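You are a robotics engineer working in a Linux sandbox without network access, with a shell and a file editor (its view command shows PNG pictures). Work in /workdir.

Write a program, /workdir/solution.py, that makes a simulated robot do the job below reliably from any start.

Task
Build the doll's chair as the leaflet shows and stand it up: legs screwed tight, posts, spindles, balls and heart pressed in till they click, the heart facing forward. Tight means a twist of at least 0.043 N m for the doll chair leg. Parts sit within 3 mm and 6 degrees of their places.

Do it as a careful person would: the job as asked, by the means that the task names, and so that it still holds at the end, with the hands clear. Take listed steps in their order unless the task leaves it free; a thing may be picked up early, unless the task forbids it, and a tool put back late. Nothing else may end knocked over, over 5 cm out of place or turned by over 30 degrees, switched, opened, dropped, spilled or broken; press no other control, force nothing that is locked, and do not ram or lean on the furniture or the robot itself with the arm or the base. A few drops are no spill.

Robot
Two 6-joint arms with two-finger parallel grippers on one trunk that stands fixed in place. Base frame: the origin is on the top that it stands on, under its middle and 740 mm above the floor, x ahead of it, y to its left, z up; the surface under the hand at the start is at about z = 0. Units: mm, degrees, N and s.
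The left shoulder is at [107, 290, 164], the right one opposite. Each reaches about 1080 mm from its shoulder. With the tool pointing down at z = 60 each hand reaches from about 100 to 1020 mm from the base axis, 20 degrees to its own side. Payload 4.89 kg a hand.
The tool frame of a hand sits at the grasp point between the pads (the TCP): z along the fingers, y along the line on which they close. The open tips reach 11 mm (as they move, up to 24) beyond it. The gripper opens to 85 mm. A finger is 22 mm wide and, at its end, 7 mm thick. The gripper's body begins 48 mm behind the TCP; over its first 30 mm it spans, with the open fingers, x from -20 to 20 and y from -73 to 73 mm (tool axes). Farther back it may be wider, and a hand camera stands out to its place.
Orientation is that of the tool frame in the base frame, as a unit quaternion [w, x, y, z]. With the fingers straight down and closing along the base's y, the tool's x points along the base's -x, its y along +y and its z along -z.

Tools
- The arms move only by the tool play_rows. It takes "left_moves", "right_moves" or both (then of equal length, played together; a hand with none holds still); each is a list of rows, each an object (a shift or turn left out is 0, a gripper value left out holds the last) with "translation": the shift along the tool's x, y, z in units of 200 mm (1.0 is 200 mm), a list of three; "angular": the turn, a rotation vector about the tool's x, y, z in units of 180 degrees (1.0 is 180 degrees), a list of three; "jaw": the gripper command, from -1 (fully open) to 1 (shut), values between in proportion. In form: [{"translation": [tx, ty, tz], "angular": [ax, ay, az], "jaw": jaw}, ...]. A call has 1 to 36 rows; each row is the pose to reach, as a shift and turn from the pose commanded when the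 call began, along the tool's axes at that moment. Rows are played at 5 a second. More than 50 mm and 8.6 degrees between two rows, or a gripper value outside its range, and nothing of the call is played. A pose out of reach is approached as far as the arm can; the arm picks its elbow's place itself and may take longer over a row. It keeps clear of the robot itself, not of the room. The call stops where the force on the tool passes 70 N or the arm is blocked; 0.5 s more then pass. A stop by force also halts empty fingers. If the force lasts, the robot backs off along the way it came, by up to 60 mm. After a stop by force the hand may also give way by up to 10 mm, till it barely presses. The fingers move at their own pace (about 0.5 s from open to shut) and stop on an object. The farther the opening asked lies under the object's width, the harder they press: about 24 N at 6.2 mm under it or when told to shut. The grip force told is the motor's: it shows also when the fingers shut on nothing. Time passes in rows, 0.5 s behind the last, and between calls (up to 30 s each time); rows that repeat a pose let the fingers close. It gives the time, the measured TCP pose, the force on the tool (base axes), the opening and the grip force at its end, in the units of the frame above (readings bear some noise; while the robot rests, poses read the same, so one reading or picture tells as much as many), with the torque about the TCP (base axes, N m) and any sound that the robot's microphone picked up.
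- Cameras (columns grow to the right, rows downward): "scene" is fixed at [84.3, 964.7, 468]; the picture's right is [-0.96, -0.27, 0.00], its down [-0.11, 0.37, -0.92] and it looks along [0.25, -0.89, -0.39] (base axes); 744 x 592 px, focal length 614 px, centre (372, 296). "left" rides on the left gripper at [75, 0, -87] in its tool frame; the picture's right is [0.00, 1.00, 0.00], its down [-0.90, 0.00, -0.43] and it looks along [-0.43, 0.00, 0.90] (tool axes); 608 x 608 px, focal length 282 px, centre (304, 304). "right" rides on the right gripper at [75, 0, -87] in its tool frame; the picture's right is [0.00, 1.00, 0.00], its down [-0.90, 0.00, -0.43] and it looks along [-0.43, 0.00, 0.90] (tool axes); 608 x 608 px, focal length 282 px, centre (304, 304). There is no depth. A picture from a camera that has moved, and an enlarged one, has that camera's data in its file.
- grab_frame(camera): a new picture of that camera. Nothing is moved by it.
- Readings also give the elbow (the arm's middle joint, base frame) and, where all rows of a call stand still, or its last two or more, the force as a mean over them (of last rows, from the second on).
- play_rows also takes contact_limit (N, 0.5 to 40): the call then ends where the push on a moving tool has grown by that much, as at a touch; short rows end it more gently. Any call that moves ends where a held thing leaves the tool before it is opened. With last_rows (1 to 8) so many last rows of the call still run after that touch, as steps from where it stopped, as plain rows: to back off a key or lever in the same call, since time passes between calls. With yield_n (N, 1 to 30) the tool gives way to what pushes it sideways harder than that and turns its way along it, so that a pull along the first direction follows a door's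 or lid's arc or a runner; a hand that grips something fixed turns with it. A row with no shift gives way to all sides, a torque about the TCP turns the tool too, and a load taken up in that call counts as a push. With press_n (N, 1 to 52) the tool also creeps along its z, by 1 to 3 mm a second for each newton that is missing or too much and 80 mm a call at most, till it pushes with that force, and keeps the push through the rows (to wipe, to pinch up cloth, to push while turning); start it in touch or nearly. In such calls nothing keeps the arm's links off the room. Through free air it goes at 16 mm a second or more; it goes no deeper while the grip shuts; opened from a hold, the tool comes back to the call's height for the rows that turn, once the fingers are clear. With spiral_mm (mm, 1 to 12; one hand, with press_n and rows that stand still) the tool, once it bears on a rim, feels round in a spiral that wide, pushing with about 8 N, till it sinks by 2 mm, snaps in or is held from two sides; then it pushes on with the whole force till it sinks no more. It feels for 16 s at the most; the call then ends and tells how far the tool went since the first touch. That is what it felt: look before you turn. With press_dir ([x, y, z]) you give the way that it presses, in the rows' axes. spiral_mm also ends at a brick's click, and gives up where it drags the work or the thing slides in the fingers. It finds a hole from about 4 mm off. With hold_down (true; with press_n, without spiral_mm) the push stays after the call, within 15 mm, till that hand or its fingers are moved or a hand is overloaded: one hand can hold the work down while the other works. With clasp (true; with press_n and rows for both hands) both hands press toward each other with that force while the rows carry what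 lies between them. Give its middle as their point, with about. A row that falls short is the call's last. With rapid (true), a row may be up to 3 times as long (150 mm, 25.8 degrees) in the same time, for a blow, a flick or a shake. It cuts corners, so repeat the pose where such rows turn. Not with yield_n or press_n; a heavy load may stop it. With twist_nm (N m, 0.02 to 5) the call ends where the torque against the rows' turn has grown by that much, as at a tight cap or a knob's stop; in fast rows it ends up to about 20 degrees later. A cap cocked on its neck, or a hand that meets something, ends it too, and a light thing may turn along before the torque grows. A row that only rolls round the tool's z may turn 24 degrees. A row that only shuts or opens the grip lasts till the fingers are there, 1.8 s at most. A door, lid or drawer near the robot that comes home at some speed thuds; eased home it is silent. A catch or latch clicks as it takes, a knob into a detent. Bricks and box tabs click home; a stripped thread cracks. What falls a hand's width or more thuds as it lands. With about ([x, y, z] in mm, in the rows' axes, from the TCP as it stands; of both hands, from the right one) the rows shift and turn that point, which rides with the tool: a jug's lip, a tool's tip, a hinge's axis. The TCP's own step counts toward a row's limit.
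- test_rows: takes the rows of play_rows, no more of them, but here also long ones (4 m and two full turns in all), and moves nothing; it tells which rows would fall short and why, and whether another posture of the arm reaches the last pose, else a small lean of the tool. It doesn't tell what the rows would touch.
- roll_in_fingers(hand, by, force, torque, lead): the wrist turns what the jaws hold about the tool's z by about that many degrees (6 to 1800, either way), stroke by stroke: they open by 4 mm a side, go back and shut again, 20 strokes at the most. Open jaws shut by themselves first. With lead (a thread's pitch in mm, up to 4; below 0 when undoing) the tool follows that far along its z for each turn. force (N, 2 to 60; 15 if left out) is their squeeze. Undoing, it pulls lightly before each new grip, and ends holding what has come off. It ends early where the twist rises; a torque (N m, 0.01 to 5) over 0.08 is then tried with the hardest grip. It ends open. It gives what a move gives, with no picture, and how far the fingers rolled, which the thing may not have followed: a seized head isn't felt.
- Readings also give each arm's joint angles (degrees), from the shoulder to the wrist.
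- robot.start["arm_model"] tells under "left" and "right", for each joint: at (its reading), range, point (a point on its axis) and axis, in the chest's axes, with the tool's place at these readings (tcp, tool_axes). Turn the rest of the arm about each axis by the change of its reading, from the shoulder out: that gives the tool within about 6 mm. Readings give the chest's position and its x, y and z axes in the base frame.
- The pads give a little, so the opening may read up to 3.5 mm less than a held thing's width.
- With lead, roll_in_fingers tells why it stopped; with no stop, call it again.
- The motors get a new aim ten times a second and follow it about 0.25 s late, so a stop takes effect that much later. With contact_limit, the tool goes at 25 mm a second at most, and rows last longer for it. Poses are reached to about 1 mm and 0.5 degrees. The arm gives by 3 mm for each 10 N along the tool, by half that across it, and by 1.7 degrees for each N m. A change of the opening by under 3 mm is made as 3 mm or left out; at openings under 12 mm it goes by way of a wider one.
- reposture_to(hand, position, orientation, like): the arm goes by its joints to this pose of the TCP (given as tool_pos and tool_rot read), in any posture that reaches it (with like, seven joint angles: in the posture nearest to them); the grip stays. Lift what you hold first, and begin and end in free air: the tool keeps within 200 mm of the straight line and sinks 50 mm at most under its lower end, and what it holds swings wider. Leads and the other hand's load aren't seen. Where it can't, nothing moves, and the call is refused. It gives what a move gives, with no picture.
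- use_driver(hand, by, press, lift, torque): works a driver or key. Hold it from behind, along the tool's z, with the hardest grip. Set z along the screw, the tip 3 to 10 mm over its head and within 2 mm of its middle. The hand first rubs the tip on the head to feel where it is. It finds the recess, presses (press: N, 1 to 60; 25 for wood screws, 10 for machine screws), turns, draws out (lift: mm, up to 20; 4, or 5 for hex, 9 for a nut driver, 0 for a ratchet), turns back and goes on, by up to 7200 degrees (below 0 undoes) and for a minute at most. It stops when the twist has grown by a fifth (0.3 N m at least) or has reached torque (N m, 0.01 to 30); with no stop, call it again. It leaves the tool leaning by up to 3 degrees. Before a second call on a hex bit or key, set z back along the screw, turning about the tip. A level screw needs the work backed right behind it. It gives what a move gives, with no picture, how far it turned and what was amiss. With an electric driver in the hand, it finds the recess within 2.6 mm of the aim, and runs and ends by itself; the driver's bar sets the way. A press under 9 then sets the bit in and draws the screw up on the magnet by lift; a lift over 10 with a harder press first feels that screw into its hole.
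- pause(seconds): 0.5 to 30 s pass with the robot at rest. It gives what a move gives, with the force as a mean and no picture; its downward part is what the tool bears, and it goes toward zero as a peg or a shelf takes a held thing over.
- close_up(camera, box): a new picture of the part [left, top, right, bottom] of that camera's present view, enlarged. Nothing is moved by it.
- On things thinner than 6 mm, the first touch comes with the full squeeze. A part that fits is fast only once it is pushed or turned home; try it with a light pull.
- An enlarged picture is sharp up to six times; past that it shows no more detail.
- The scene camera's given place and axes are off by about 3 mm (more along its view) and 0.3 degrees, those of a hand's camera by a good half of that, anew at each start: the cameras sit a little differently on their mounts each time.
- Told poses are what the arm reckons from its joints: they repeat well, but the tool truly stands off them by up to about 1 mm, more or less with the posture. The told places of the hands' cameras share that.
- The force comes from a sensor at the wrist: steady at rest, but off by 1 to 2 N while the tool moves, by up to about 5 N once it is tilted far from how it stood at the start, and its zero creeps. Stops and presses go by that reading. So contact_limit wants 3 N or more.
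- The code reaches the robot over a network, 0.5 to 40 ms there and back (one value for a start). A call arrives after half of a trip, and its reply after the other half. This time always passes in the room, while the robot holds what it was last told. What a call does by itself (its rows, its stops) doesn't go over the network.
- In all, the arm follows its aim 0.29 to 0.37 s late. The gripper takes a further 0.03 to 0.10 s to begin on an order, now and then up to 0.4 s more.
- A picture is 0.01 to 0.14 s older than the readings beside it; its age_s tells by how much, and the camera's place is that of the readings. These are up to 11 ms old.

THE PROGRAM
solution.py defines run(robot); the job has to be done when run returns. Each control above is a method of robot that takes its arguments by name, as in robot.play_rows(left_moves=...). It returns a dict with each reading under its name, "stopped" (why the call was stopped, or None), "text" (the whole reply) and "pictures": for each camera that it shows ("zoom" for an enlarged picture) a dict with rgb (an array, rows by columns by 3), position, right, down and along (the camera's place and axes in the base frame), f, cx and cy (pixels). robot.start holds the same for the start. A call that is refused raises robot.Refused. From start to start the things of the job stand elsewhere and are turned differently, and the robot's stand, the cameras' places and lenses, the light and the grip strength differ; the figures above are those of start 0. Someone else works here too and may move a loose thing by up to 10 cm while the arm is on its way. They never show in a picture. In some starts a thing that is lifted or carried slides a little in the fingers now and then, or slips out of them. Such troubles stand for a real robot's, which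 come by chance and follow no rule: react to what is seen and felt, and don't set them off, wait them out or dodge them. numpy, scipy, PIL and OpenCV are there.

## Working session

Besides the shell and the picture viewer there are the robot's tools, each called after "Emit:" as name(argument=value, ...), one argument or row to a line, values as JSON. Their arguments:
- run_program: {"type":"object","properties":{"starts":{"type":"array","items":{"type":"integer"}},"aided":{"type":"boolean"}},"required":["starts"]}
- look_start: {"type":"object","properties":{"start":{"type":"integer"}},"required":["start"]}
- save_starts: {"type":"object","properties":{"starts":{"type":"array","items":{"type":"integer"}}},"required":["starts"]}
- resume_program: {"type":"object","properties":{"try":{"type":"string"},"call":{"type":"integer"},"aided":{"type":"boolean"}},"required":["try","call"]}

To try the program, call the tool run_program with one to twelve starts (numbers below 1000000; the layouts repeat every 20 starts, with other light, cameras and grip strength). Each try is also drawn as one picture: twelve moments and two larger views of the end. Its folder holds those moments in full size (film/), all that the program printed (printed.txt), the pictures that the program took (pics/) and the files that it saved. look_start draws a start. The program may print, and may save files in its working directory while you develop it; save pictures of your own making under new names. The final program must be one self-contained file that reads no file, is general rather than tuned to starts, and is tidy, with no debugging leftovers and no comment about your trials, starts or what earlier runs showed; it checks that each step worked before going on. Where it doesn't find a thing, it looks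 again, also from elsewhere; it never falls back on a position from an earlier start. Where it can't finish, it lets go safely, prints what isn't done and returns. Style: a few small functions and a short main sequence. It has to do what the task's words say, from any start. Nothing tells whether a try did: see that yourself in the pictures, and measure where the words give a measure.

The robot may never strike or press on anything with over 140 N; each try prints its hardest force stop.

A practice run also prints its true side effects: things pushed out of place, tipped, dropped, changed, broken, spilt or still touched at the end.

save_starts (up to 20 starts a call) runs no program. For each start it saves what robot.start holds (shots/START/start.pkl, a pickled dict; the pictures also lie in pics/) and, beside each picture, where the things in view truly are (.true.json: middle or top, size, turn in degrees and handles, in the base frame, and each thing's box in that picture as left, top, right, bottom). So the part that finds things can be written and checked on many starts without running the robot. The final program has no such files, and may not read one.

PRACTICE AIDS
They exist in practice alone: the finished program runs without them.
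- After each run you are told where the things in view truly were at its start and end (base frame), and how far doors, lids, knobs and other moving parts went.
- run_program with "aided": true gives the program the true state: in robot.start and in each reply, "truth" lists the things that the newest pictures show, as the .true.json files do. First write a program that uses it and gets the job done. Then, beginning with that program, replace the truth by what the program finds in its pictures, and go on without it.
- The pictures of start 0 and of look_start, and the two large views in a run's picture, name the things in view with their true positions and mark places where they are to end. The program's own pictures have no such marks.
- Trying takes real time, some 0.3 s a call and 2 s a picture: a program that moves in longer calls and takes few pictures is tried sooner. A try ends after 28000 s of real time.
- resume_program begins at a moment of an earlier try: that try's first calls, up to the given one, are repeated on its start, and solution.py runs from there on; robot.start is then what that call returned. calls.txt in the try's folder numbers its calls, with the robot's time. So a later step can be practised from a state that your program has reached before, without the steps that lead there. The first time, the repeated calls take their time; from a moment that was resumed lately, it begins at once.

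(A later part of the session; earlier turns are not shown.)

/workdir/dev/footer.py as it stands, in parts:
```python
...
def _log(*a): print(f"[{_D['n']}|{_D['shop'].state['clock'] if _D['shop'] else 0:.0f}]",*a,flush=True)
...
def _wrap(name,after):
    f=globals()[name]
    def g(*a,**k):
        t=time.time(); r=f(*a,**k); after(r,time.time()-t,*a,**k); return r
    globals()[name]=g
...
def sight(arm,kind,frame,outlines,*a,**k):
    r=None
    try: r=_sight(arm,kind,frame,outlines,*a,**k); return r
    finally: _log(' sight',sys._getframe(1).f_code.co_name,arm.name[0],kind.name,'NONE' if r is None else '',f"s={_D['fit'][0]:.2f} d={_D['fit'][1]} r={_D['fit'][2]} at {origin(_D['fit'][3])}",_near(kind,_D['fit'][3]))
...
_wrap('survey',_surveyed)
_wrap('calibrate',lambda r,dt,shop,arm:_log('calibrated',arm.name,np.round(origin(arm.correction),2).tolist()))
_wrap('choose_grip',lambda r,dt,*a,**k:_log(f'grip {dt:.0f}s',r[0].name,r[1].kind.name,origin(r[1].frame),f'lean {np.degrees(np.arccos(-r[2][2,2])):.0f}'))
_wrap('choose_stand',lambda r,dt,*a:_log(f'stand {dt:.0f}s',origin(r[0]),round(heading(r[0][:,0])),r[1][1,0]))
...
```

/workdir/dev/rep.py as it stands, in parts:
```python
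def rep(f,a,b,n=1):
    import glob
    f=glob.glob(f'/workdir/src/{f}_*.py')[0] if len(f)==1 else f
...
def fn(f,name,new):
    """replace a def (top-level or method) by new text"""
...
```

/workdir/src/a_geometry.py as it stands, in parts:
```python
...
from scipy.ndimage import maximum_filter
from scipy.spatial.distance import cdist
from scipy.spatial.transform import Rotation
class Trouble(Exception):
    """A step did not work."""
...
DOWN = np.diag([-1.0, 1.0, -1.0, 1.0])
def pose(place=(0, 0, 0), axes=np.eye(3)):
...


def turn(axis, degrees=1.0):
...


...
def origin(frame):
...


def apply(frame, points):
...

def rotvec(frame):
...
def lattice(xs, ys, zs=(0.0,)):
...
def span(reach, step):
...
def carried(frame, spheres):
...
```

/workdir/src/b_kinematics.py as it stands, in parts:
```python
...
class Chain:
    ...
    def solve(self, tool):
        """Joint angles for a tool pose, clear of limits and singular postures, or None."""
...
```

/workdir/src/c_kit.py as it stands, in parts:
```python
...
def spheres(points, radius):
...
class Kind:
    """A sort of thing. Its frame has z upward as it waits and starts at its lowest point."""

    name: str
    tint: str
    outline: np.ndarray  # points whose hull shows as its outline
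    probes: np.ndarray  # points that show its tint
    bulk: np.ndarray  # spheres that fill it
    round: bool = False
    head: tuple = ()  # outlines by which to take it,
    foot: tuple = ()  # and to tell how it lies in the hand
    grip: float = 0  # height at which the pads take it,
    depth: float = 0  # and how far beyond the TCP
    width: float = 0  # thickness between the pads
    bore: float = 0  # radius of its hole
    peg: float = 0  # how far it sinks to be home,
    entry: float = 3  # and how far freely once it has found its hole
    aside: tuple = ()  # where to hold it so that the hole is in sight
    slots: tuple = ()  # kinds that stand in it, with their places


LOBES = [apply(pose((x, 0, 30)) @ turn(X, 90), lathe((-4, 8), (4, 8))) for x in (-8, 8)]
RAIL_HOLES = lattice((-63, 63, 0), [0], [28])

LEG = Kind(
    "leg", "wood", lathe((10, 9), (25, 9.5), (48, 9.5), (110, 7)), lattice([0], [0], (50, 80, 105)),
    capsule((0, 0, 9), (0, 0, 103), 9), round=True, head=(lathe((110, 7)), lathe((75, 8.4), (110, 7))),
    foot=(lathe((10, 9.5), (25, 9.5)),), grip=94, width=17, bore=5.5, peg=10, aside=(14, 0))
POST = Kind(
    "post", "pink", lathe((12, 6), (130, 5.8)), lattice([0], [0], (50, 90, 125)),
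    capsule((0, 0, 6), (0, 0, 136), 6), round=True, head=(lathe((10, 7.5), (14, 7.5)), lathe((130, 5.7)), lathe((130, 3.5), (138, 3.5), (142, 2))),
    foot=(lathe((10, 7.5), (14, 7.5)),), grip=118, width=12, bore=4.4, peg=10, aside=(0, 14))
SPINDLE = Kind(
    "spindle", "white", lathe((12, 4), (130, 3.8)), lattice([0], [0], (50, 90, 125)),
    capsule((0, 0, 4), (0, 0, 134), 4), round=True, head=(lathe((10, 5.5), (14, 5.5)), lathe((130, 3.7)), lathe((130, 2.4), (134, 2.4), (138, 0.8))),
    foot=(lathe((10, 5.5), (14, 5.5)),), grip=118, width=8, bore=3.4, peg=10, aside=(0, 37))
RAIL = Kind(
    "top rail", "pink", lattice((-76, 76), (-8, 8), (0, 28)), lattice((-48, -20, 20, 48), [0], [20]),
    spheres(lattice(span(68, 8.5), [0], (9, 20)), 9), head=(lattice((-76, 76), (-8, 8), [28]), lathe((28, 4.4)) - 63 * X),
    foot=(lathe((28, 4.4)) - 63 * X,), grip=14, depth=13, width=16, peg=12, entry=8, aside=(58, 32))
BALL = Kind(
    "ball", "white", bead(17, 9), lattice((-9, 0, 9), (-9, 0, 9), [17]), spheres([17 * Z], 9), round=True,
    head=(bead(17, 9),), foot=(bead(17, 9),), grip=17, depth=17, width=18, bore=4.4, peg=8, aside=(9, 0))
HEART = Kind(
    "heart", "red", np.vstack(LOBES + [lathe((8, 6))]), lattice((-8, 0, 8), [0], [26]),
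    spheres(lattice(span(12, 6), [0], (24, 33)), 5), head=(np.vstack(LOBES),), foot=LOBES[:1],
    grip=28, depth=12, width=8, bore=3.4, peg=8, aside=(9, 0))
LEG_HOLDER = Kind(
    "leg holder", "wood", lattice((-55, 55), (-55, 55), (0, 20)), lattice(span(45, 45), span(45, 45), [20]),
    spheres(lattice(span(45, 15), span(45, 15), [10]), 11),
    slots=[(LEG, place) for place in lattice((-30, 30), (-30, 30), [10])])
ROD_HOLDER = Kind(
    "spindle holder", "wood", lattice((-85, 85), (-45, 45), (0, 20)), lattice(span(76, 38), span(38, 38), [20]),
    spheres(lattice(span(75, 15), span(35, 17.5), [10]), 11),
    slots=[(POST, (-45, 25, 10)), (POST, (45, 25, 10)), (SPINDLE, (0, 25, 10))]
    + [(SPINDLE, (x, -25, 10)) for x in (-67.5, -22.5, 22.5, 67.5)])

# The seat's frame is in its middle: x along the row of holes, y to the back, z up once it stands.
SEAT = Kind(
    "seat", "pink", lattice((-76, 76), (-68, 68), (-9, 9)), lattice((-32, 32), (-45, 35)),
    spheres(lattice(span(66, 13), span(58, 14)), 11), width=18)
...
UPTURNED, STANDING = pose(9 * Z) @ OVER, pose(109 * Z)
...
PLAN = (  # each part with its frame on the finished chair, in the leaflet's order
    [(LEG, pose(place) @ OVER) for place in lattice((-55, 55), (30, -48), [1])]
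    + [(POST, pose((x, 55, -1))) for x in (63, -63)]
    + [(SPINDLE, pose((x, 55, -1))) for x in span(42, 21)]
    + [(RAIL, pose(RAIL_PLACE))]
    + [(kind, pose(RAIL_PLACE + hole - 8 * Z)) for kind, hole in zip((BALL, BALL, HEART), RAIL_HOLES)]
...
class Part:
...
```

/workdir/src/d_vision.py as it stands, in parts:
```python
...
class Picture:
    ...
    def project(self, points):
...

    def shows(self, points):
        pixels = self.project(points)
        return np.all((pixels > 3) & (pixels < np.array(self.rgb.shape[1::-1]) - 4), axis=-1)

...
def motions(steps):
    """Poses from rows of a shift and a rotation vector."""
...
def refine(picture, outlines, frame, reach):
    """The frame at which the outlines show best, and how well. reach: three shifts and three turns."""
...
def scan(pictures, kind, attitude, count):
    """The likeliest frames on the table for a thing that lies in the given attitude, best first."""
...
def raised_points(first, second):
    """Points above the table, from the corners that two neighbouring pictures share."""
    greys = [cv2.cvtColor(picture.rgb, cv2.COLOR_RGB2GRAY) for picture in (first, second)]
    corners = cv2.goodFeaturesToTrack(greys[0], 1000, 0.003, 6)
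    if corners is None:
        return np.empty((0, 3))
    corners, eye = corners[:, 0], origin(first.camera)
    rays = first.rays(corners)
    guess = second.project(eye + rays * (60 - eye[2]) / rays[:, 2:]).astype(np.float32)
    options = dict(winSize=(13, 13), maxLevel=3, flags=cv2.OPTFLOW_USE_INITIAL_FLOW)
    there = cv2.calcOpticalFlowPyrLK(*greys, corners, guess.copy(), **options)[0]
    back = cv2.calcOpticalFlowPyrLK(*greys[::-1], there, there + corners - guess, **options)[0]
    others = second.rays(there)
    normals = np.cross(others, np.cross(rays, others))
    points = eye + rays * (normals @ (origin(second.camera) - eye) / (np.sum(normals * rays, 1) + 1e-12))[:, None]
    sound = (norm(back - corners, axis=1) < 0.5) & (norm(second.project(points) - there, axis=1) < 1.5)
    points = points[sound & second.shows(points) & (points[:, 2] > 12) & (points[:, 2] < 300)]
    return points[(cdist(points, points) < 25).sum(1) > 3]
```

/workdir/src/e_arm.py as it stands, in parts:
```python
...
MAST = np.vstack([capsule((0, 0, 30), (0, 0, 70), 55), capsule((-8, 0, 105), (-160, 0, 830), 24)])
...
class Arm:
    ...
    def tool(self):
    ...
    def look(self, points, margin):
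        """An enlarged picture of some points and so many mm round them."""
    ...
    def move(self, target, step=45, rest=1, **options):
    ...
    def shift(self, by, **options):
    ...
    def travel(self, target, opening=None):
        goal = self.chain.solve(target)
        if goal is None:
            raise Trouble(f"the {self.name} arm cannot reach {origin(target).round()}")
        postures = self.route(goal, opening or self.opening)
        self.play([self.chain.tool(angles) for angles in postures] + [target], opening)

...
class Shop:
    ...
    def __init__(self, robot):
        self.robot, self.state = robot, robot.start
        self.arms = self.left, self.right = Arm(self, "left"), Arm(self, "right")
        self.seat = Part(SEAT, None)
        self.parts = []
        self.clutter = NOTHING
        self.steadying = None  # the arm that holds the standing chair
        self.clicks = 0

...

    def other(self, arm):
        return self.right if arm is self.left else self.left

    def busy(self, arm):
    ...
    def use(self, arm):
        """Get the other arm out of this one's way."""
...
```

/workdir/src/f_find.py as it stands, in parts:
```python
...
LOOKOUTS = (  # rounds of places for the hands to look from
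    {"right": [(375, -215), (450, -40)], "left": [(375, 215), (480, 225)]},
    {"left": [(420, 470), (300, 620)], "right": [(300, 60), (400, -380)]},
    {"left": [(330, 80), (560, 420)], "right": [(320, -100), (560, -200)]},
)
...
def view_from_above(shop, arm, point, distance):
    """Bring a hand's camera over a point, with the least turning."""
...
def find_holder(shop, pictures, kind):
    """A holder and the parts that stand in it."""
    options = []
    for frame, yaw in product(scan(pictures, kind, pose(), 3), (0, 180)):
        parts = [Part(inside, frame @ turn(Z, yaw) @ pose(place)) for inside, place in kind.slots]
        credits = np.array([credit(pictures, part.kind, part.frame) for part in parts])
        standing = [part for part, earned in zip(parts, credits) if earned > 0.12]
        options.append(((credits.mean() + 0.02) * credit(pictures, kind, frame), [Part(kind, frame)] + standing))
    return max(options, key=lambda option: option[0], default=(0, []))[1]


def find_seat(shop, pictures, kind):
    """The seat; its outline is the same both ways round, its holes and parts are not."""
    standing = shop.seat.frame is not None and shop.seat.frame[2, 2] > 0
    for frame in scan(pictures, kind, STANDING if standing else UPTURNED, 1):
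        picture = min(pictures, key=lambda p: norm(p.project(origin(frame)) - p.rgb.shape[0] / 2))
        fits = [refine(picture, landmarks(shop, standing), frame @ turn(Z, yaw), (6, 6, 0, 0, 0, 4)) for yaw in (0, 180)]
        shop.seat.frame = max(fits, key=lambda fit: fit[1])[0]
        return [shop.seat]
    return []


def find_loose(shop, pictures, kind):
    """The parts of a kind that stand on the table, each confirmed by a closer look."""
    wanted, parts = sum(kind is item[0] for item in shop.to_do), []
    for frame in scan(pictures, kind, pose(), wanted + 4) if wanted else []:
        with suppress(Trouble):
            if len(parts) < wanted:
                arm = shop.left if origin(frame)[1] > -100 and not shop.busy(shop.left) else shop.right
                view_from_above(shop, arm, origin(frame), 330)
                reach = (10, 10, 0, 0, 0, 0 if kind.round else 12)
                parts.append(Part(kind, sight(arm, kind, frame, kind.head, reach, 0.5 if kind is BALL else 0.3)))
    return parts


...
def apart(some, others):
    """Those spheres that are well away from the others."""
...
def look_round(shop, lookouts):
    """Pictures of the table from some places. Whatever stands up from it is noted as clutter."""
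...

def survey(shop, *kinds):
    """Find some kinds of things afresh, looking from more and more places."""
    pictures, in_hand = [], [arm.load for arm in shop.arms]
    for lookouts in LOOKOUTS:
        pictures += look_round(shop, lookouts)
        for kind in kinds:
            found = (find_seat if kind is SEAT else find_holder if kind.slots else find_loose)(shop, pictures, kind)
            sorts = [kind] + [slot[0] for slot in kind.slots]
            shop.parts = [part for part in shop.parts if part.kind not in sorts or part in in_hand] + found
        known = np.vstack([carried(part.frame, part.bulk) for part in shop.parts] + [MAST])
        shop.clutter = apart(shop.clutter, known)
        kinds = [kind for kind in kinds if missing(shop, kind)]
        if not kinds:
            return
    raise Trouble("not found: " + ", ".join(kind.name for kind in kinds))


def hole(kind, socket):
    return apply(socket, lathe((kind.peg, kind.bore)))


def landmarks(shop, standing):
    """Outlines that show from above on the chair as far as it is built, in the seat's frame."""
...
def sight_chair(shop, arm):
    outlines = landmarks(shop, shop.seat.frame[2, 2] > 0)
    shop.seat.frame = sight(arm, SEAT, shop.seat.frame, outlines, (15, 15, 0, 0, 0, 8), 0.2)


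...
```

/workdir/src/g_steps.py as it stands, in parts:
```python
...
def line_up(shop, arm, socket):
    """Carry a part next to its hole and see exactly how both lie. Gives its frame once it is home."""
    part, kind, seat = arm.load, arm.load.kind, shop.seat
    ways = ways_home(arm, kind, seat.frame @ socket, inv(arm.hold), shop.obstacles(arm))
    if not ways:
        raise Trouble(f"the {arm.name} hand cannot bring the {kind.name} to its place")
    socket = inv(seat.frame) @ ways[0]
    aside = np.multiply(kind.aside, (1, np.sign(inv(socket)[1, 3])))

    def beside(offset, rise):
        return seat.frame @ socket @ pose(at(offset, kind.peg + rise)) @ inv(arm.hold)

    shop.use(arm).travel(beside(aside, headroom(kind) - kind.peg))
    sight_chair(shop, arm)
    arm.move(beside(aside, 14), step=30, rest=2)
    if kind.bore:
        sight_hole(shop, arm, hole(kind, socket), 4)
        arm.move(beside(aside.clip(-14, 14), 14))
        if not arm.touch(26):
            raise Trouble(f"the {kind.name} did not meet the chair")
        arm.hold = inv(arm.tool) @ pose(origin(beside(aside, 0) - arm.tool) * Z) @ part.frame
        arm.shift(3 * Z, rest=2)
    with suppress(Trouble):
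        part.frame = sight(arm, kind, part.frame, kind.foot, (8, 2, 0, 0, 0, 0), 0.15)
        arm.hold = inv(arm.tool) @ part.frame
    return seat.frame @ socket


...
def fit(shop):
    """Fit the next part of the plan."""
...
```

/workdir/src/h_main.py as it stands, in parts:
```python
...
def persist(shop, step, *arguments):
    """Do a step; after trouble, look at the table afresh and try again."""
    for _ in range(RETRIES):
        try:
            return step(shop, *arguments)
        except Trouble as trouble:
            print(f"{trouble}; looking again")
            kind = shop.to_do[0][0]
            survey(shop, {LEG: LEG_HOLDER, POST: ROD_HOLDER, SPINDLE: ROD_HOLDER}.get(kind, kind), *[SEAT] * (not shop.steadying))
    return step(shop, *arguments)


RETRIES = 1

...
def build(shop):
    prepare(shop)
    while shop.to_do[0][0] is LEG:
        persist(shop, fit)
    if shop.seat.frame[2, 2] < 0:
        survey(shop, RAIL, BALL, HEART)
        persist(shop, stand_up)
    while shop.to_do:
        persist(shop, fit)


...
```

View /workdir/dev/m.jpg

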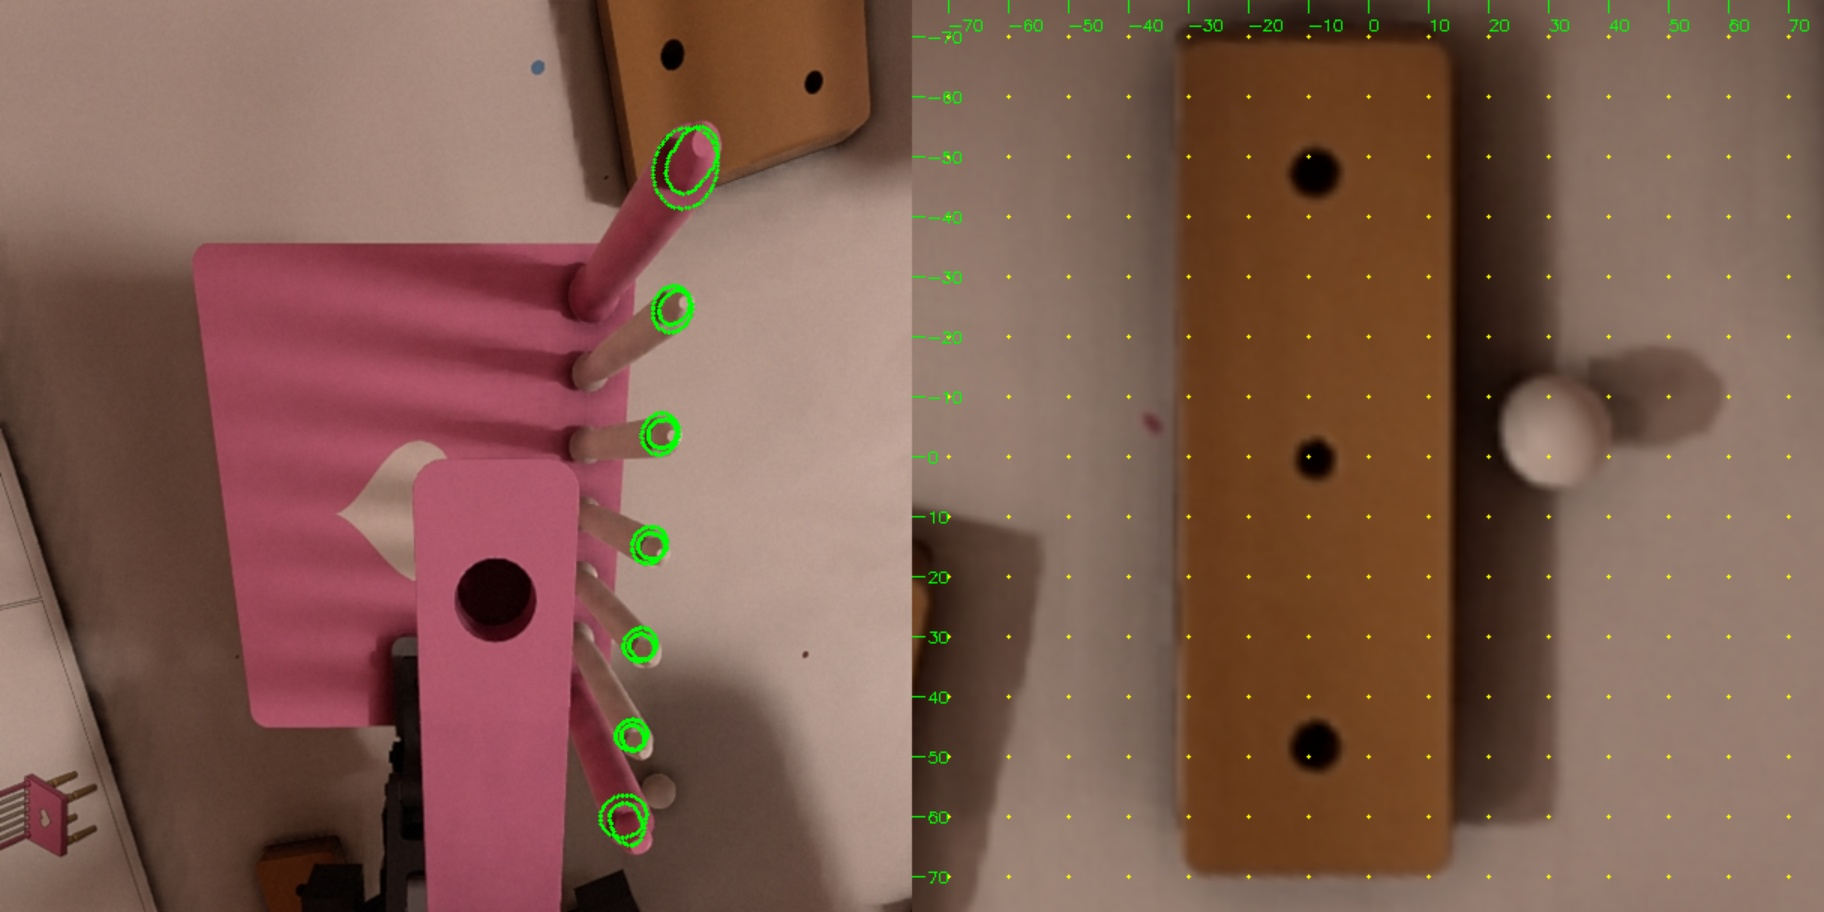

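```bash
cd /workdir/dev && python3 - <<'E'
from rep import *
rep('a','from scipy.spatial.distance','from scipy.optimize import least_squares\nfrom scipy.spatial.distance')
rep('c','''
# The seat's frame''','''FINIAL_HOLDER = Kind(
    "finial holder", "wood", lattice((-70, 70), (-22, 22), (0, 20)), lattice(span(60, 30), (-14, 14), [20]),
    spheres(lattice(span(64, 8), span(16, 8), [13]), 8),
    slots=[(BALL, (-48, 0, 12)), (BALL, (48, 0, 12)), (HEART, (0, 0, 12))])

# The seat's frame''')
rep('c','''    slots: tuple = ()  # kinds that stand in it, with their places
''','''    slots: tuple = ()  # kinds that stand in it, with their places

    @property
    def family(self):
        return list(dict.fromkeys([self] + [kind for kind, _ in self.slots]))
''')
rep('e','for angles in postures] + [target], opening)','for angles in postures] + [target] * 4, opening)')
fn('f','calibrate','''
def view_sockets(shop, arm, roll, height):
    """A picture of the upturned seat, and the pixels of its four sockets in it."""
    angles = arm.chain.solve(pose(origin(shop.seat.frame) + height * Z) @ DOWN)
    if angles is None:
        raise Trouble(f"the {arm.name} hand does not reach the seat")
    shop.use(arm).travel(arm.chain.tool(np.r_[angles[:5], roll]) @ pose(-50 * X), opening=30)
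    picture = arm.look(apply(shop.seat.frame, SEAT.outline), 8)
    frame, _ = refine(picture, landmarks(shop, False), shop.seat.frame, (9, 9, 0, 0, 0, 4))
    rings = [hole(*item) for item in PLAN[:4]]
    fits = [refine(picture, [ring], frame, (4, 4, 0, 0, 0, 0)) for ring in rings]
    if min(score for _, score in fits) < 0.4:
        raise Trouble("the seat is not where it was")
    return picture, picture.project([apply(fit[0], ring.mean(0)) for fit, ring in zip(fits, rings)])


def calibrate(shop, arm):
    """Find how a hand's camera sits on its mount: the sockets must come out at the same places from all sides."""
    stations = sorted(zip((-135, -45, 45, 135), (260, 130, 260, 130)), reverse=bool(arm.angles[5] > 0))
    views = [view_sockets(shop, arm, *station) for station in stations]

    def misfit(step):
        for picture, _ in views:
            picture.camera = picture.told @ motions(step[None])[0]
        places = np.array([picture.on_level(pixels, SEAT.width) for picture, pixels in views])
        return np.r_[(places - places.mean(0)).ravel(), 0.15 * step / (2, 2, 4, 0.2, 0.2, 0.2)]

    best = least_squares(misfit, np.zeros(6))
    if np.abs(best.fun).max() > 1:
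        raise Trouble("the seat moved while it was looked at")
    arm.correction = motions(best.x[None])[0]
''')
rep('d','''    def shows(self''','''    def on_level(self, pixels, height):
        rays, eye = self.rays(pixels), origin(self.camera)
        return eye + rays * (height - eye[2]) / rays[:, 2:]

    def shows(self''')
rep('d','second.project(eye + rays * (60 - eye[2]) / rays[:, 2:])','second.project(first.on_level(corners, 60))')
fn('f','find_seat','''
def find_seat(shop, pictures):
    """The seat; its outline is much the same every way round, its holes and parts are not."""
    standing, fits = shop.seat.frame[2, 2] > 0, []
    for frame, yaw in product(scan(pictures, SEAT, STANDING if standing else UPTURNED, 1), (0, 90, 180, 270)):
        picture = min(pictures, key=lambda p: norm(p.project(origin(frame)) - p.rgb.shape[0] / 2))
        fits.append(refine(picture, landmarks(shop, standing), frame @ turn(Z, yaw), (15, 15, 0, 0, 0, 6)))
    frame, score = max(fits, key=lambda fit: fit[1], default=(None, 0))
    if score > 0.15:
        shop.seat.frame = frame
        shop.parts.append(shop.seat)
''')
rep('e','Part(SEAT, None)','Part(SEAT, UPTURNED)')
rep('f','    return max(options, key=lambda option: option[0], default=(0, []))[1]','    shop.parts += max(options, key=lambda option: option[0], default=(0, []))[1]')
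fn('f','find_loose','''
def find_loose(shop, pictures, kind):
    """The parts of a kind that stand on the table, each confirmed by a closer look."""
    for frame in scan(pictures, kind, pose(), 6) if shop.lacks(kind) else []:
        with suppress(Trouble):
            if shop.lacks(kind) and all(norm(origin(p.frame - frame)) > 15 for p in shop.parts if p.kind is kind):
                arm = shop.left if origin(frame)[1] > -100 and not shop.busy(shop.left) else shop.right
                view_from_above(shop, arm, origin(frame), 330)
                reach = (10, 10, 0, 0, 0, 0 if kind.round else 12)
                shop.parts.append(Part(kind, sight(arm, kind, frame, kind.head, reach, 0.5 if kind is BALL else 0.3)))
''')
fn('f','missing','')
rep('e','''    def other(self''','''    def lacks(self, kind):
        needed = [SEAT] + [item[0] for item in self.to_do]
        return needed.count(kind) > sum(part.kind is kind for part in self.parts)

    def other(self''')
fn('f','survey','''
def survey(shop, *kinds):
    """Find some kinds of things afresh, and what belongs in them, looking from more and more places."""
    pictures, in_hand = [], [arm.load for arm in shop.arms]
    for lookouts in LOOKOUTS:
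        pictures += look_round(shop, lookouts)
        for kind in kinds:
            shop.parts = [part for part in shop.parts if part.kind not in kind.family or part in in_hand]
            if kind is SEAT:
                find_seat(shop, pictures)
            if kind.slots:
                find_holder(shop, pictures, kind)
            for member in kind.family:
                if member.grip:
                    find_loose(shop, pictures, member)
        shop.clutter = apart(shop.clutter, np.vstack([MAST] + [carried(p.frame, p.bulk) for p in shop.parts]))
        lacking = [member.name for kind in kinds for member in kind.family if shop.lacks(member)]
        if not lacking:
            return
    raise Trouble("not found: " + ", ".join(lacking))
''')
rep('h','survey(shop, RAIL, BALL, HEART)','survey(shop, RAIL, FINIAL_HOLDER)')
rep('h','''            survey(shop, {LEG: LEG_HOLDER, POST: ROD_HOLDER, SPINDLE: ROD_HOLDER}.get(kind, kind), *[SEAT] * (not shop.steadying))
''','''            groups = [group for group in (LEG_HOLDER, ROD_HOLDER, RAIL, FINIAL_HOLDER) if kind in group.family]
            survey(shop, *[SEAT] * (not shop.steadying), *groups)
''')
rep('h','RETRIES = 1','RETRIES = 2')
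rep('g','''        arm.shift(3 * Z, rest=2)
    with''','''        arm.shift(3 * Z, rest=2)
    else:
        sight_chair(shop, arm)
    with''')
rep('g','arm.move(beside(aside, 14), step=30, rest=2)','arm.move(beside(aside, 14), step=30, rest=4)')
rep('f','(15, 15, 0, 0, 0, 8), 0.2)','(15, 15, 0, 0, 0, 8))')
F='/workdir/dev/footer.py'
rep(F,"np.round(origin(arm.correction),2).tolist())","np.round(origin(arm.correction),2).tolist(),np.round(rotvec(arm.correction),2).tolist())")
rep(F,"_wrap('choose_grip'","_wrap('least_squares',lambda r,dt,*a:_log('misfit',round(np.abs(r.fun[:-6]).max(),2),round(r.fun[:-6].std(),2)))\n_wrap('choose_grip'")
E
./mk
```

```text
1272 solution.py
```

Emit:
run_program(
  starts=[0,13,2,7],
  aided=true,
)

```text
start 0: the program ran to its end; ended at 685 s after 347 calls; force stops 0; side effects: ch post is still touched; picture: runs/022_start0/film.png
truly, at the start (base frame, mm): doll chair seat middle [283.0, 86.0, 9.0], turned 98.0 degrees; chair top rail middle [395.0, 41.0, 14.0], turned -82.0 degrees; doll chair leg middle [211.0, 329.0, 65.0], turned -96.0 degrees; doll chair leg middle [205.0, 269.0, 65.0], turned -96.0 degrees; doll chair leg middle [271.0, 323.0, 65.0], turned -96.0 degrees; doll chair leg middle [264.0, 263.0, 65.0], turned -96.0 degrees; chair back post middle [327.0, -76.0, 81.0], turned 92.0 degrees; chair back post middle [330.0, -166.0, 81.0], turned 92.0 degrees; chair spindle middle [329.0, -121.0, 79.0], turned 92.0 degrees; chair spindle middle [276.0, -55.0, 79.0], turned 92.0 degrees; chair spindle middle [278.0, -100.0, 79.0], turned 92.0 degrees; chair spindle middle [280.0, -145.0, 79.0], turned 92.0 degrees; chair spindle middle [281.0, -190.0, 79.0], turned 92.0 degrees;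 chair ball finial middle [358.0, 330.0, 13.0], turned 128.0 degrees; wooden heart middle [327.0, 470.0, 19.0], turned -178.0 degrees; craft stick bundle middle [615.0, 398.0, 57.0], turned 90.0 degrees
truly, at the end (base frame, mm): doll chair seat middle [244.0, 88.0, 109.0], turned 62.0 degrees; chair top rail middle [395.0, 41.0, 14.0], turned -82.0 degrees; doll chair leg middle [313.0, 114.0, 55.0], turned -102.0 degrees; doll chair leg middle [192.0, 54.0, 55.0], turned -75.0 degrees; doll chair leg middle [244.0, 151.0, 55.0], turned -79.0 degrees; doll chair leg middle [261.0, 17.0, 55.0], turned -73.0 degrees; chair back post middle [327.0, -76.0, 81.0], turned 92.0 degrees; chair back post middle [-9.0, -260.0, 445.0], turned 26.0 degrees; chair spindle middle [329.0, -121.0, 79.0], turned 92.0 degrees; chair spindle middle [276.0, -55.0, 79.0], turned 92.0 degrees; chair spindle middle [278.0, -100.0, 79.0], turned 92.0 degrees; chair spindle middle [280.0, -145.0, 79.0], turned 92.0 degrees; chair spindle middle [281.0, -190.0, 79.0], turned 92.0 degrees; chair ball finial middle [358.0, 330.0, 13.0], turned 128.0 degrees; chair ball finial middle [141.0, 147.0, 13.0], turned -81.0 degrees; wooden heart middle [327.0, 470.0, 19.0], turned -178.0 degrees
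ht_chair r seat  s=0.49 d=[ 0.3 -0.3  0. ] r=[-0.   0.   0.7] at [281.7  85.    9. ] err=[ 0.7 -0.   0. ] dyaw=-0.1 tilt=180
[224|425]  sight sight_hole r seat  s=0.91 d=[-0.5 -0.2  0. ] r=[ 0. -0.  0.] at [281.6  84.4   9. ] err=[ 0.6 -0.6  0. ] dyaw=-0.1 tilt=180
[228|430]  sight line_up r leg  s=0.47 d=[ 1.2 -0.4 -0. ] r=[-0.  0.  0.] at [213.  138.4  21. ] err=[ 0.  -0.2 -0. ] dyaw=0.0 tilt=180
[231|435]  in after 3 calls, off [0.5 0.5 5. ]
[272|513] DONE 4 real 368s
[293|547]  sight find_loose l top rail  s=0.52 d=[0.6 0.4 0. ] r=[ 0.   0.  -0.6] at [395.5  40.5   0. ] err=[ 0.5 -0.5 -0. ] dyaw=0.1 tilt=0
[295|563]  sight find_loose l ball  s=0.59 d=[-0.9  1.4  0. ] r=[0. 0. 0.] at [141.1 147.4   0. ] err=[0.1 0.4 0. ] dyaw=0.0 tilt=0
[297|567]  sight find_loose l ball  s=0.57 d=[ 4.1 -3.5  0. ] r=[0. 0. 0.] at [358.1 330.5   0. ] err=[0.1 0.5 0. ] dyaw=0.0 tilt=0
[299|570]  sight find_loose l heart  s=0.67 d=[1.3 0.5 0. ] r=[0.  0.  2.6] at [327.3 470.5   0. ] err=[0.3 0.5 0. ] dyaw=0.6 tilt=0
[299|570] survey 52s 1273 seat [282  84]; leg  [244 296]; spin [ 304 -120]; post [328 -74]; post [ 330 -164]; spin [ 329 -119]; spin [277 -53]; spin [278 -98]; spin [ 280 -143]; spin [ 281 -188]; top  [396  40]; fini [406 324]; ball [141 147]; ball [358 330]; hear [327 470]
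[299|570] stand 4s [245.  90. 109.] 60 -1.0
[302|587]  sight sight_chair r seat  s=0.35 d=[-0.3  0.3  0. ] r=[ 0.   0.  -0.3] at [281.9  84.2   9. ] err=[0.9 0.2 0. ] dyaw=0.2 tilt=180
[316|627] DONE 4 real 463s
[316|627] grip 0s right post [ 330.4 -164.2   10. ] lean 0
[318|632]  sight pick r post  s=0.48 d=[-2.3 -0.1  0. ] r=[ 0.  0. -0.] at [ 330.5 -166.5   10. ] err=[ 0.5 -0.5  0. ] dyaw=0.0 tilt=0
the right arm was stopped: out of reach; looking again
[332|653] survey 14s 1570 seat [245  90]; leg  [244 296]; post [449   4]; top  [396  40]; fini [406 324]; ball [141 147]; ball [358 330]; hear [327 470]; spin [ 304 -120]; post [328 -74]; spin [ 329 -119]; spin [277 -53]; spin [278 -98]; spin [ 280 -143]; spin [ 281 -188]
the right arm was stopped: out of reach; looking again
[342|667] survey 15s 1903 seat [245  90]; leg  [244 296]; post [449   5]; top  [396  40]; fini [406 324]; ball [141 147]; ball [358 330]; hear [327 470]; spin [ 304 -120]; post [328 -74]; spin [ 329 -119]; spin [277 -53]; spin [278 -98]; spin [ 280 -143]; spin [ 281 -188]
Stopped: the right arm was stopped: out of reach. Not fitted: post, post, spindle, spindle, spindle, spindle, spindle, top rail, ball, ball, heart.

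start 13: the program ran to its end; ended at 689 s after 350 calls; force stops 0; side effects: ch post is still touched; picture: runs/022_start13/film.png
truly, at the start (base frame, mm): doll chair seat middle [398.0, 289.0, 9.0], turned 88.0 degrees; chair top rail middle [198.0, 209.0, 14.0], turned -154.0 degrees; doll chair leg middle [192.0, 489.0, 65.0], turned -68.0 degrees; doll chair leg middle [215.0, 434.0, 65.0], turned -68.0 degrees; doll chair leg middle [248.0, 512.0, 65.0], turned -68.0 degrees; doll chair leg middle [271.0, 457.0, 65.0], turned -68.0 degrees; chair back post middle [373.0, 52.0, 81.0], turned 94.0 degrees; chair back post middle [379.0, -38.0, 81.0], turned 94.0 degrees; chair spindle middle [376.0, 7.0, 79.0], turned 94.0 degrees; chair spindle middle [322.0, 71.0, 79.0], turned 94.0 degrees; chair spindle middle [325.0, 26.0, 79.0], turned 94.0 degrees; chair spindle middle [328.0, -19.0, 79.0], turned 94.0 degrees; chair spindle middle [331.0, -64.0, 79.0], turned 94.0 degrees; chair ball finial middle [277.0, 594.0, 13.0], turned 175.0 degrees; chair ball finial middle [359.0, 617.0, 13.0], turned -144.0 degrees; wooden heart middle [496.0, 612.0, 19.0], turned 131.0 degrees
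truly, at the end (base frame, mm): doll chair seat middle [421.0, 239.0, 109.0], turned 101.0 degrees; chair top rail middle [198.0, 209.0, 14.0], turned -154.0 degrees; doll chair leg middle [458.0, 302.0, 55.0], turned -113.0 degrees; doll chair leg middle [381.0, 288.0, 55.0], turned -101.0 degrees; doll chair leg middle [478.0, 194.0, 55.0], turned -20.0 degrees; doll chair leg middle [402.0, 180.0, 55.0], turned -65.0 degrees; chair back post middle [373.0, 52.0, 81.0], turned 94.0 degrees; chair back post middle [-12.0, -259.0, 440.0], turned 169.0 degrees; chair spindle middle [376.0, 7.0, 79.0], turned 94.0 degrees; chair spindle middle [322.0, 71.0, 79.0], turned 94.0 degrees; chair spindle middle [325.0, 26.0, 79.0], turned 94.0 degrees; chair spindle middle [328.0, -19.0, 79.0], turned 94.0 degrees; chair spindle middle [331.0, -64.0, 79.0], turned 94.0 degrees; chair ball finial middle [277.0, 594.0, 13.0], turned 175.0 degrees; chair ball finial middle [359.0, 617.0, 13.0], turned -144.0 degrees; wooden heart middle [496.0, 612.0, 19.0], turned 131.0 degrees
|429]  sight sight_chair r seat  s=0.27 d=[ 1.3 -0.7 -0. ] r=[-0.   0.   0.5] at [400.6 291.2   9. ] err=[-0.4  1.2  0. ] dyaw=0.3 tilt=180
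[230|432]  sight sight_hole r seat  s=0.84 d=[ 0.  -0.1  0. ] r=[ 0. -0. -0.] at [400.5 291.2   9. ] err=[-0.5  1.2  0. ] dyaw=0.3 tilt=180
[234|437]  sight line_up r leg  s=0.44 d=[1.2 0.  0. ] r=[-0. -0.  0.] at [344.2 358.5  20.9] err=[-0.9  0.2 -0.1] dyaw=0.0 tilt=179
[237|441]  in after 3 calls, off [ 0.2 -0.6  4.2]
[277|517] DONE 4 real 379s
[298|551]  sight find_loose l top rail  s=0.60 d=[-3.9  0.1  0. ] r=[ 0.   0.  -1.3] at [198.5 208.3   0. ] err=[ 0.5 -0.7 -0. ] dyaw=0.3 tilt=0
[300|574]  sight find_loose l ball  s=0.70 d=[1.4 4.2 0. ] r=[0. 0. 0.] at [359.4 618.2   0. ] err=[0.4 1.2 0. ] dyaw=0.0 tilt=0
[302|576]  sight find_loose l ball  s=0.72 d=[1.4 3.  0. ] r=[0. 0. 0.] at [277.4 595.    0. ] err=[0.4 1.  0. ] dyaw=0.0 tilt=0
[304|580]  sight find_loose l heart  s=0.70 d=[ 1.8 -2.3  0. ] r=[ 0.   0.  -0.2] at [496.6 612.9   0. ] err=[0.6 0.9 0. ] dyaw=0.0 tilt=0
[304|580] survey 58s 1362 seat [401 291]; leg  [232 472]; spin [352   8]; post [373  55]; post [381 -35]; spin [377  10]; spin [321  73]; spin [325  28]; spin [329 -17]; spin [333 -62]; top  [199 208]; fini [456 428]; ball [359 618]; ball [277 595]; hear [497 613]
[304|580] stand 6s [420. 240. 109.] 100 1.0
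[307|598]  sight sight_chair r seat  s=0.41 d=[ 0.7 -0.3  0. ] r=[ 0.  -0.  -0.1] at [400.2 291.9   9. ] err=[ 0.2 -0.1  0. ] dyaw=0.4 tilt=180
[322|642] DONE 4 real 485s
[322|642] grip 0s right post [381.  -34.5  10. ] lean 0
[324|647]  sight pick r post  s=0.48 d=[ 2.4 -2.1  0. ] r=[ 0.  0. -0.] at [379.2 -37.   10. ] err=[ 0.2  1.  -0. ] dyaw=0.0 tilt=0
the right arm cannot reach [369. 295. 391.]; looking again
[337|663] survey 16s 1757 seat [420 240]; leg  [232 472]; post [451   5]; top  [199 208]; fini [456 428]; ball [359 618]; ball [277 595]; hear [497 613]; spin [352   0]; post [376  46]; spin [377   1]; spin [325  67]; spin [326  22]; spin [328 -23]; spin [329 -68]
the right arm cannot reach [369. 295. 391.]; looking again
[346|672] survey 15s 2204 seat [420 240]; leg  [232 472]; post [452   5]; top  [199 208]; fini [456 428]; ball [359 618]; ball [277 595]; hear [497 613]; spin [352   0]; post [376  46]; spin [377   1]; spin [325  67]; spin [326  22]; spin [328 -23]; spin [329 -68]
Stopped: the right arm cannot reach [369. 295. 391.]. Not fitted: post, post, spindle, spindle, spindle, spindle, spindle, top rail, ball, ball, heart.

start 2: the program ran to its end; ended at 420 s after 228 calls; force stops 0; side effects: none; picture: runs/022_start2/film.png
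truly, at the start (base frame, mm): doll chair seat middle [346.0, 37.0, 9.0], turned 98.0 degrees; chair top rail middle [468.0, 26.0, 14.0], turned -83.0 degrees; doll chair leg middle [172.0, 265.0, 65.0], turned -95.0 degrees; doll chair leg middle [167.0, 206.0, 65.0], turned -95.0 degrees; doll chair leg middle [232.0, 261.0, 65.0], turned -95.0 degrees; doll chair leg middle [227.0, 201.0, 65.0], turned -95.0 degrees; chair back post middle [388.0, -207.0, 81.0], turned 76.0 degrees; chair back post middle [366.0, -294.0, 81.0], turned 76.0 degrees; chair spindle middle [377.0, -251.0, 79.0], turned 76.0 degrees; chair spindle middle [346.0, -173.0, 79.0], turned 76.0 degrees; chair spindle middle [334.0, -217.0, 79.0], turned 76.0 degrees; chair spindle middle [323.0, -260.0, 79.0], turned 76.0 degrees; chair spindle middle [312.0, -304.0, 79.0], turned 76.0 degrees; chair ball finial middle [545.0, 292.0, 13.0], turned -70.0 degrees; chair ball finial middle [328.0, 321.0, 13.0], turned 97.0 degrees; wooden heart middle [401.0, -114.0, 19.0], turned -30.0 degrees
truly, at the end (base frame, mm): doll chair seat middle [351.0, 37.0, 9.0], turned 92.0 degrees; chair top rail middle [468.0, 26.0, 14.0], turned -83.0 degrees; doll chair leg middle [172.0, 265.0, 65.0], turned -95.0 degrees; doll chair leg middle [167.0, 206.0, 65.0], turned -95.0 degrees; doll chair leg middle [383.0, -17.0, 63.0], turned -134.0 degrees; doll chair leg middle [305.0, -20.0, 63.0], turned -116.0 degrees; chair back post middle [388.0, -207.0, 81.0], turned 76.0 degrees; chair back post middle [366.0, -294.0, 81.0], turned 76.0 degrees; chair spindle middle [377.0, -251.0, 79.0], turned 76.0 degrees; chair spindle middle [346.0, -173.0, 79.0], turned 76.0 degrees; chair spindle middle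 [334.0, -217.0, 79.0], turned 76.0 degrees; chair spindle middle [323.0, -260.0, 79.0], turned 76.0 degrees; chair spindle middle [312.0, -304.0, 79.0], turned 76.0 degrees; chair ball finial middle [545.0, 292.0, 13.0], turned -70.0 degrees; chair ball finial middle [328.0, 321.0, 13.0], turned 97.0 degrees; wooden heart middle [401.0, -114.0, 19.0], turned -30.0 degrees
80
[57|112]  in after 3 calls, off [0.1 0.  5.3]
[101|196] DONE 1 real 138s
[101|196] grip 0s left leg [232.5 200.6  10. ] lean 0
[103|199]  sight pick l leg NONE s=0.71 d=[-4.4  3.8  0. ] r=[0. 0. 0.] at [226.8 200.5  10. ] err=[-0.2 -0.5  0. ] dyaw=0.0 tilt=180
the leg is not where it was; looking again
[123|228] survey 25s 997 spin [ 356 -248]; post [ 392 -212]; post [ 368 -298]; spin [ 380 -255]; spin [ 350 -176]; spin [ 338 -220]; spin [ 326 -263]; spin [ 313 -306]; seat [350  39]; leg  [204 232]; leg [231 199]; leg [177 265]; leg [171 205]
[123|228] grip 0s left leg [231.  199.3  10. ] lean 0
[125|238]  sight pick l leg  s=0.67 d=[-4.6  1.   0. ] r=[ 0.  0. -0.] at [226.5 200.7  10. ] err=[-0.5 -0.3  0. ] dyaw=0.0 tilt=180
[131|248]  sight sight_chair l seat  s=0.70 d=[-0.4 -1.5  0. ] r=[-0.  -0.  -0.2] at [348.6  38.4   9. ] err=[-0.4  0.4  0. ] dyaw=-0.4 tilt=180
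[133|252]  sight sight_hole l seat  s=0.93 d=[-0.2 -0.   0. ] r=[-0.  0.  0.] at [348.6  38.2   9. ] err=[-0.4  0.2  0. ] dyaw=-0.4 tilt=180
[137|257]  sight line_up l leg NONE s=0.48 d=[ 0.3 -0.5 -0. ] r=[-0.  0. -0.] at [318.4 -26.6  21. ] err=[ 0.2 -0.4  0. ] dyaw=0.0 tilt=179
[141|262]  in after 4 calls, off [-0.4  1.7  4.3]
[181|339] DONE 2 real 240s
[181|339] grip 0s left leg [171.3 205.   10. ] lean 0
[183|342]  sight pick l leg NONE s=0.72 d=[-3.2  3.1  0. ] r=[0. 0. 0.] at [166.9 205.4  10. ] err=[-0.1 -0.6  0. ] dyaw=0.0 tilt=180
the leg is not where it was; looking again
[203|368] survey 26s 1372 spin [ 356 -248]; post [ 392 -212]; post [ 368 -298]; spin [ 380 -255]; spin [ 350 -176]; spin [ 338 -220]; spin [ 326 -263]; spin [ 313 -306]; seat [352  37]; leg  [196 232]; leg [169 265]; leg [163 205]
[203|368] grip 0s left leg [163.3 205.   10. ] lean 0
[205|379]  sight pick l leg NONE s=0.69 d=[ 2.9 -2.   0. ] r=[0. 0. 0.] at [166.8 205.3  10. ] err=[-0.2 -0.7  0. ] dyaw=0.0 tilt=180
the leg is not where it was; looking again
[225|405] survey 23s 1847 spin [ 356 -248]; post [ 392 -212]; post [ 368 -298]; spin [ 380 -255]; spin [ 350 -176]; spin [ 338 -220]; spin [ 326 -263]; spin [ 313 -306]; seat [352  37]; leg  [196 232]; leg [169 265]; leg [163 205]
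[225|405] grip 0s left leg [163.3 205.   10. ] lean 0
[227|416]  sight pick l leg NONE s=0.67 d=[ 2.7 -1.9  0. ] r=[0. 0. 0.] at [166.5 205.2  10. ] err=[-0.5 -0.8  0. ] dyaw=0.0 tilt=180
Stopped: the leg is not where it was. Not fitted: leg, leg, post, post, spindle, spindle, spindle, spindle, spindle, top rail, ball, ball, heart.

start 7: the program ran to its end; ended at 1235 s after 656 calls; force stops 0; side effects: ch ball is still touched; picture: runs/022_start7/film.png
truly, at the start (base frame, mm): doll chair seat middle [324.0, -12.0, 9.0], turned 84.0 degrees; chair top rail middle [149.0, -122.0, 14.0], turned -108.0 degrees; doll chair leg middle [106.0, 176.0, 65.0], turned -87.0 degrees; doll chair leg middle [110.0, 116.0, 65.0], turned -87.0 degrees; doll chair leg middle [166.0, 179.0, 65.0], turned -87.0 degrees; doll chair leg middle [169.0, 119.0, 65.0], turned -87.0 degrees; chair back post middle [309.0, -201.0, 81.0], turned 102.0 degrees; chair back post middle [327.0, -289.0, 81.0], turned 102.0 degrees; chair spindle middle [318.0, -245.0, 79.0], turned 102.0 degrees; chair spindle middle [256.0, -189.0, 79.0], turned 102.0 degrees; chair spindle middle [265.0, -233.0, 79.0], turned 102.0 degrees; chair spindle middle [274.0, -277.0, 79.0], turned 102.0 degrees; chair spindle middle [283.0, -321.0, 79.0], turned 102.0 degrees; chair ball finial middle [451.0, 215.0, 13.0], turned 136.0 degrees; chair ball finial middle [349.0, 357.0, 13.0], turned 103.0 degrees; wooden heart middle [295.0, 346.0, 19.0], turned -10.0 degrees
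truly, at the end (base frame, mm): doll chair seat middle [293.0, 15.0, 109.0], turned 81.0 degrees; chair top rail middle [239.0, 23.0, 252.0], turned -99.0 degrees; doll chair leg middle [332.0, -47.0, 55.0], turned -100.0 degrees; doll chair leg middle [255.0, -35.0, 55.0], turned -115.0 degrees; doll chair leg middle [272.0, 74.0, 55.0], turned -114.0 degrees; chair back post middle [229.0, -39.0, 179.0], turned 80.0 degrees; chair back post middle [249.0, 86.0, 179.0], turned 80.0 degrees; chair spindle middle [232.0, -18.0, 177.0], turned 156.0 degrees; chair spindle middle [236.0, 3.0, 177.0], turned 110.0 degrees; chair spindle middle [239.0, 24.0, 177.0], turned 108.0 degrees; chair spindle middle [242.0, 44.0, 177.0], turned 109.0 degrees; chair spindle middle [246.0, 65.0, 177.0], turned 170.0 degrees; chair ball finial middle [451.0, 215.0, 13.0], turned 136.0 degrees; chair ball finial middle [-12.0, 259.0, 467.0], turned 78.0 degrees; wooden heart middle [295.0, 346.0, 19.0], turned -10.0 degrees
7 -0.1  0. ] r=[ 0.   0.  -0.1] at [293.7  15.1 109. ] err=[0.7 0.1 0. ] dyaw=-0.2 tilt=0
[576|1069]  sight sight_chair r seat  s=0.39 d=[-0.1 -0.2  0. ] r=[0. 0. 0.] at [293.8  15.  109. ] err=[0.8 0.  0. ] dyaw=-0.1 tilt=0
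[577|1069]  sight line_up r top rail  s=0.28 d=[ 0.8 -0.7 -0. ] r=[-0.  0.  0.] at [280.7  76.4 263.9] err=[ 0.7  0.4 -0.1] dyaw=-0.3 tilt=0
[580|1076]  in after 3 calls, off [-0.1 -0.1  2.8]
[585|1082] DONE 12 real 967s
[589|1096] grip 0s left ball [349.2 357.2   0. ] lean 0
[589|1096] grip 13s left ball [349.2 357.2   0. ] lean 0
[591|1101]  sight pick l ball  s=0.43 d=[-0.1  0.1  0. ] r=[0. 0. 0.] at [349.2 357.3   0. ] err=[0.2 0.3 0. ] dyaw=0.0 tilt=0
[597|1112]  sight sight_chair l seat  s=0.46 d=[-0.1  0.3  0. ] r=[0. 0. 0.] at [293.5  14.9 109. ] err=[ 0.5 -0.1  0. ] dyaw=-0.1 tilt=0
[599|1115]  sight sight_hole l seat NONE s=0.34 d=[0.  0.2 0. ] r=[ 0.  0. -0.] at [293.4  15.  109. ] err=[ 0.4 -0.   0. ] dyaw=-0.1 tilt=0
the seat is not where it was; looking again
[621|1161]  sight find_loose l ball  s=0.69 d=[-0.5 -0.7  0. ] r=[0. 0. 0.] at [451.5 215.3   0. ] err=[0.5 0.3 0. ] dyaw=0.0 tilt=0
[623|1164]  sight find_loose l heart  s=0.57 d=[1.  0.3 0. ] r=[0.  0.  1.1] at [295.  345.9   0. ] err=[ 0.  -0.1  0. ] dyaw=-0.1 tilt=0
[623|1164] survey 53s 3613 spin [ 296 -252]; leg  [144 144]; ball [340 371]; seat [295  15]; fini [406 220]; ball [452 215]; hear [295 346]
[625|1170]  sight sight_chair l seat  s=0.45 d=[-0.2  1.   0. ] r=[ 0.   0.  -0.1] at [293.5  15.1 109. ] err=[0.5 0.1 0. ] dyaw=-0.0 tilt=0
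[627|1173]  sight sight_hole l seat NONE s=0.34 d=[-0.3  0.1  0. ] r=[0. 0. 0.] at [293.4  14.8 109. ] err=[ 0.4 -0.2  0. ] dyaw=-0.0 tilt=0
the seat is not where it was; looking again
[649|1219]  sight find_loose l ball  s=0.69 d=[-0.4 -0.9  0. ] r=[0. 0. 0.] at [451.6 215.1   0. ] err=[0.6 0.1 0. ] dyaw=0.0 tilt=0
[651|1223]  sight find_loose l heart  s=0.57 d=[0.7 0.2 0. ] r=[0.  0.  1.8] at [295.3 345.9   0. ] err=[ 0.3 -0.1  0. ] dyaw=0.6 tilt=0
[651|1223] survey 50s 4190 spin [ 296 -252]; leg  [144 144]; ball [339 371]; seat [295  15]; fini [406 220]; ball [452 215]; hear [295 346]
[653|1228]  sight sight_chair l seat  s=0.46 d=[0.  0.9 0. ] r=[ 0.  0. -0.] at [293.6  15.4 109. ] err=[0.6 0.4 0. ] dyaw=0.1 tilt=0
[655|1231]  sight sight_hole l seat NONE s=0.35 d=[-0.9  0.3  0. ] r=[0. 0. 0.] at [293.1  14.5 109. ] err=[ 0.1 -0.5  0. ] dyaw=0.1 tilt=0
Stopped: the seat is not where it was. Not fitted: ball, ball, heart.
```

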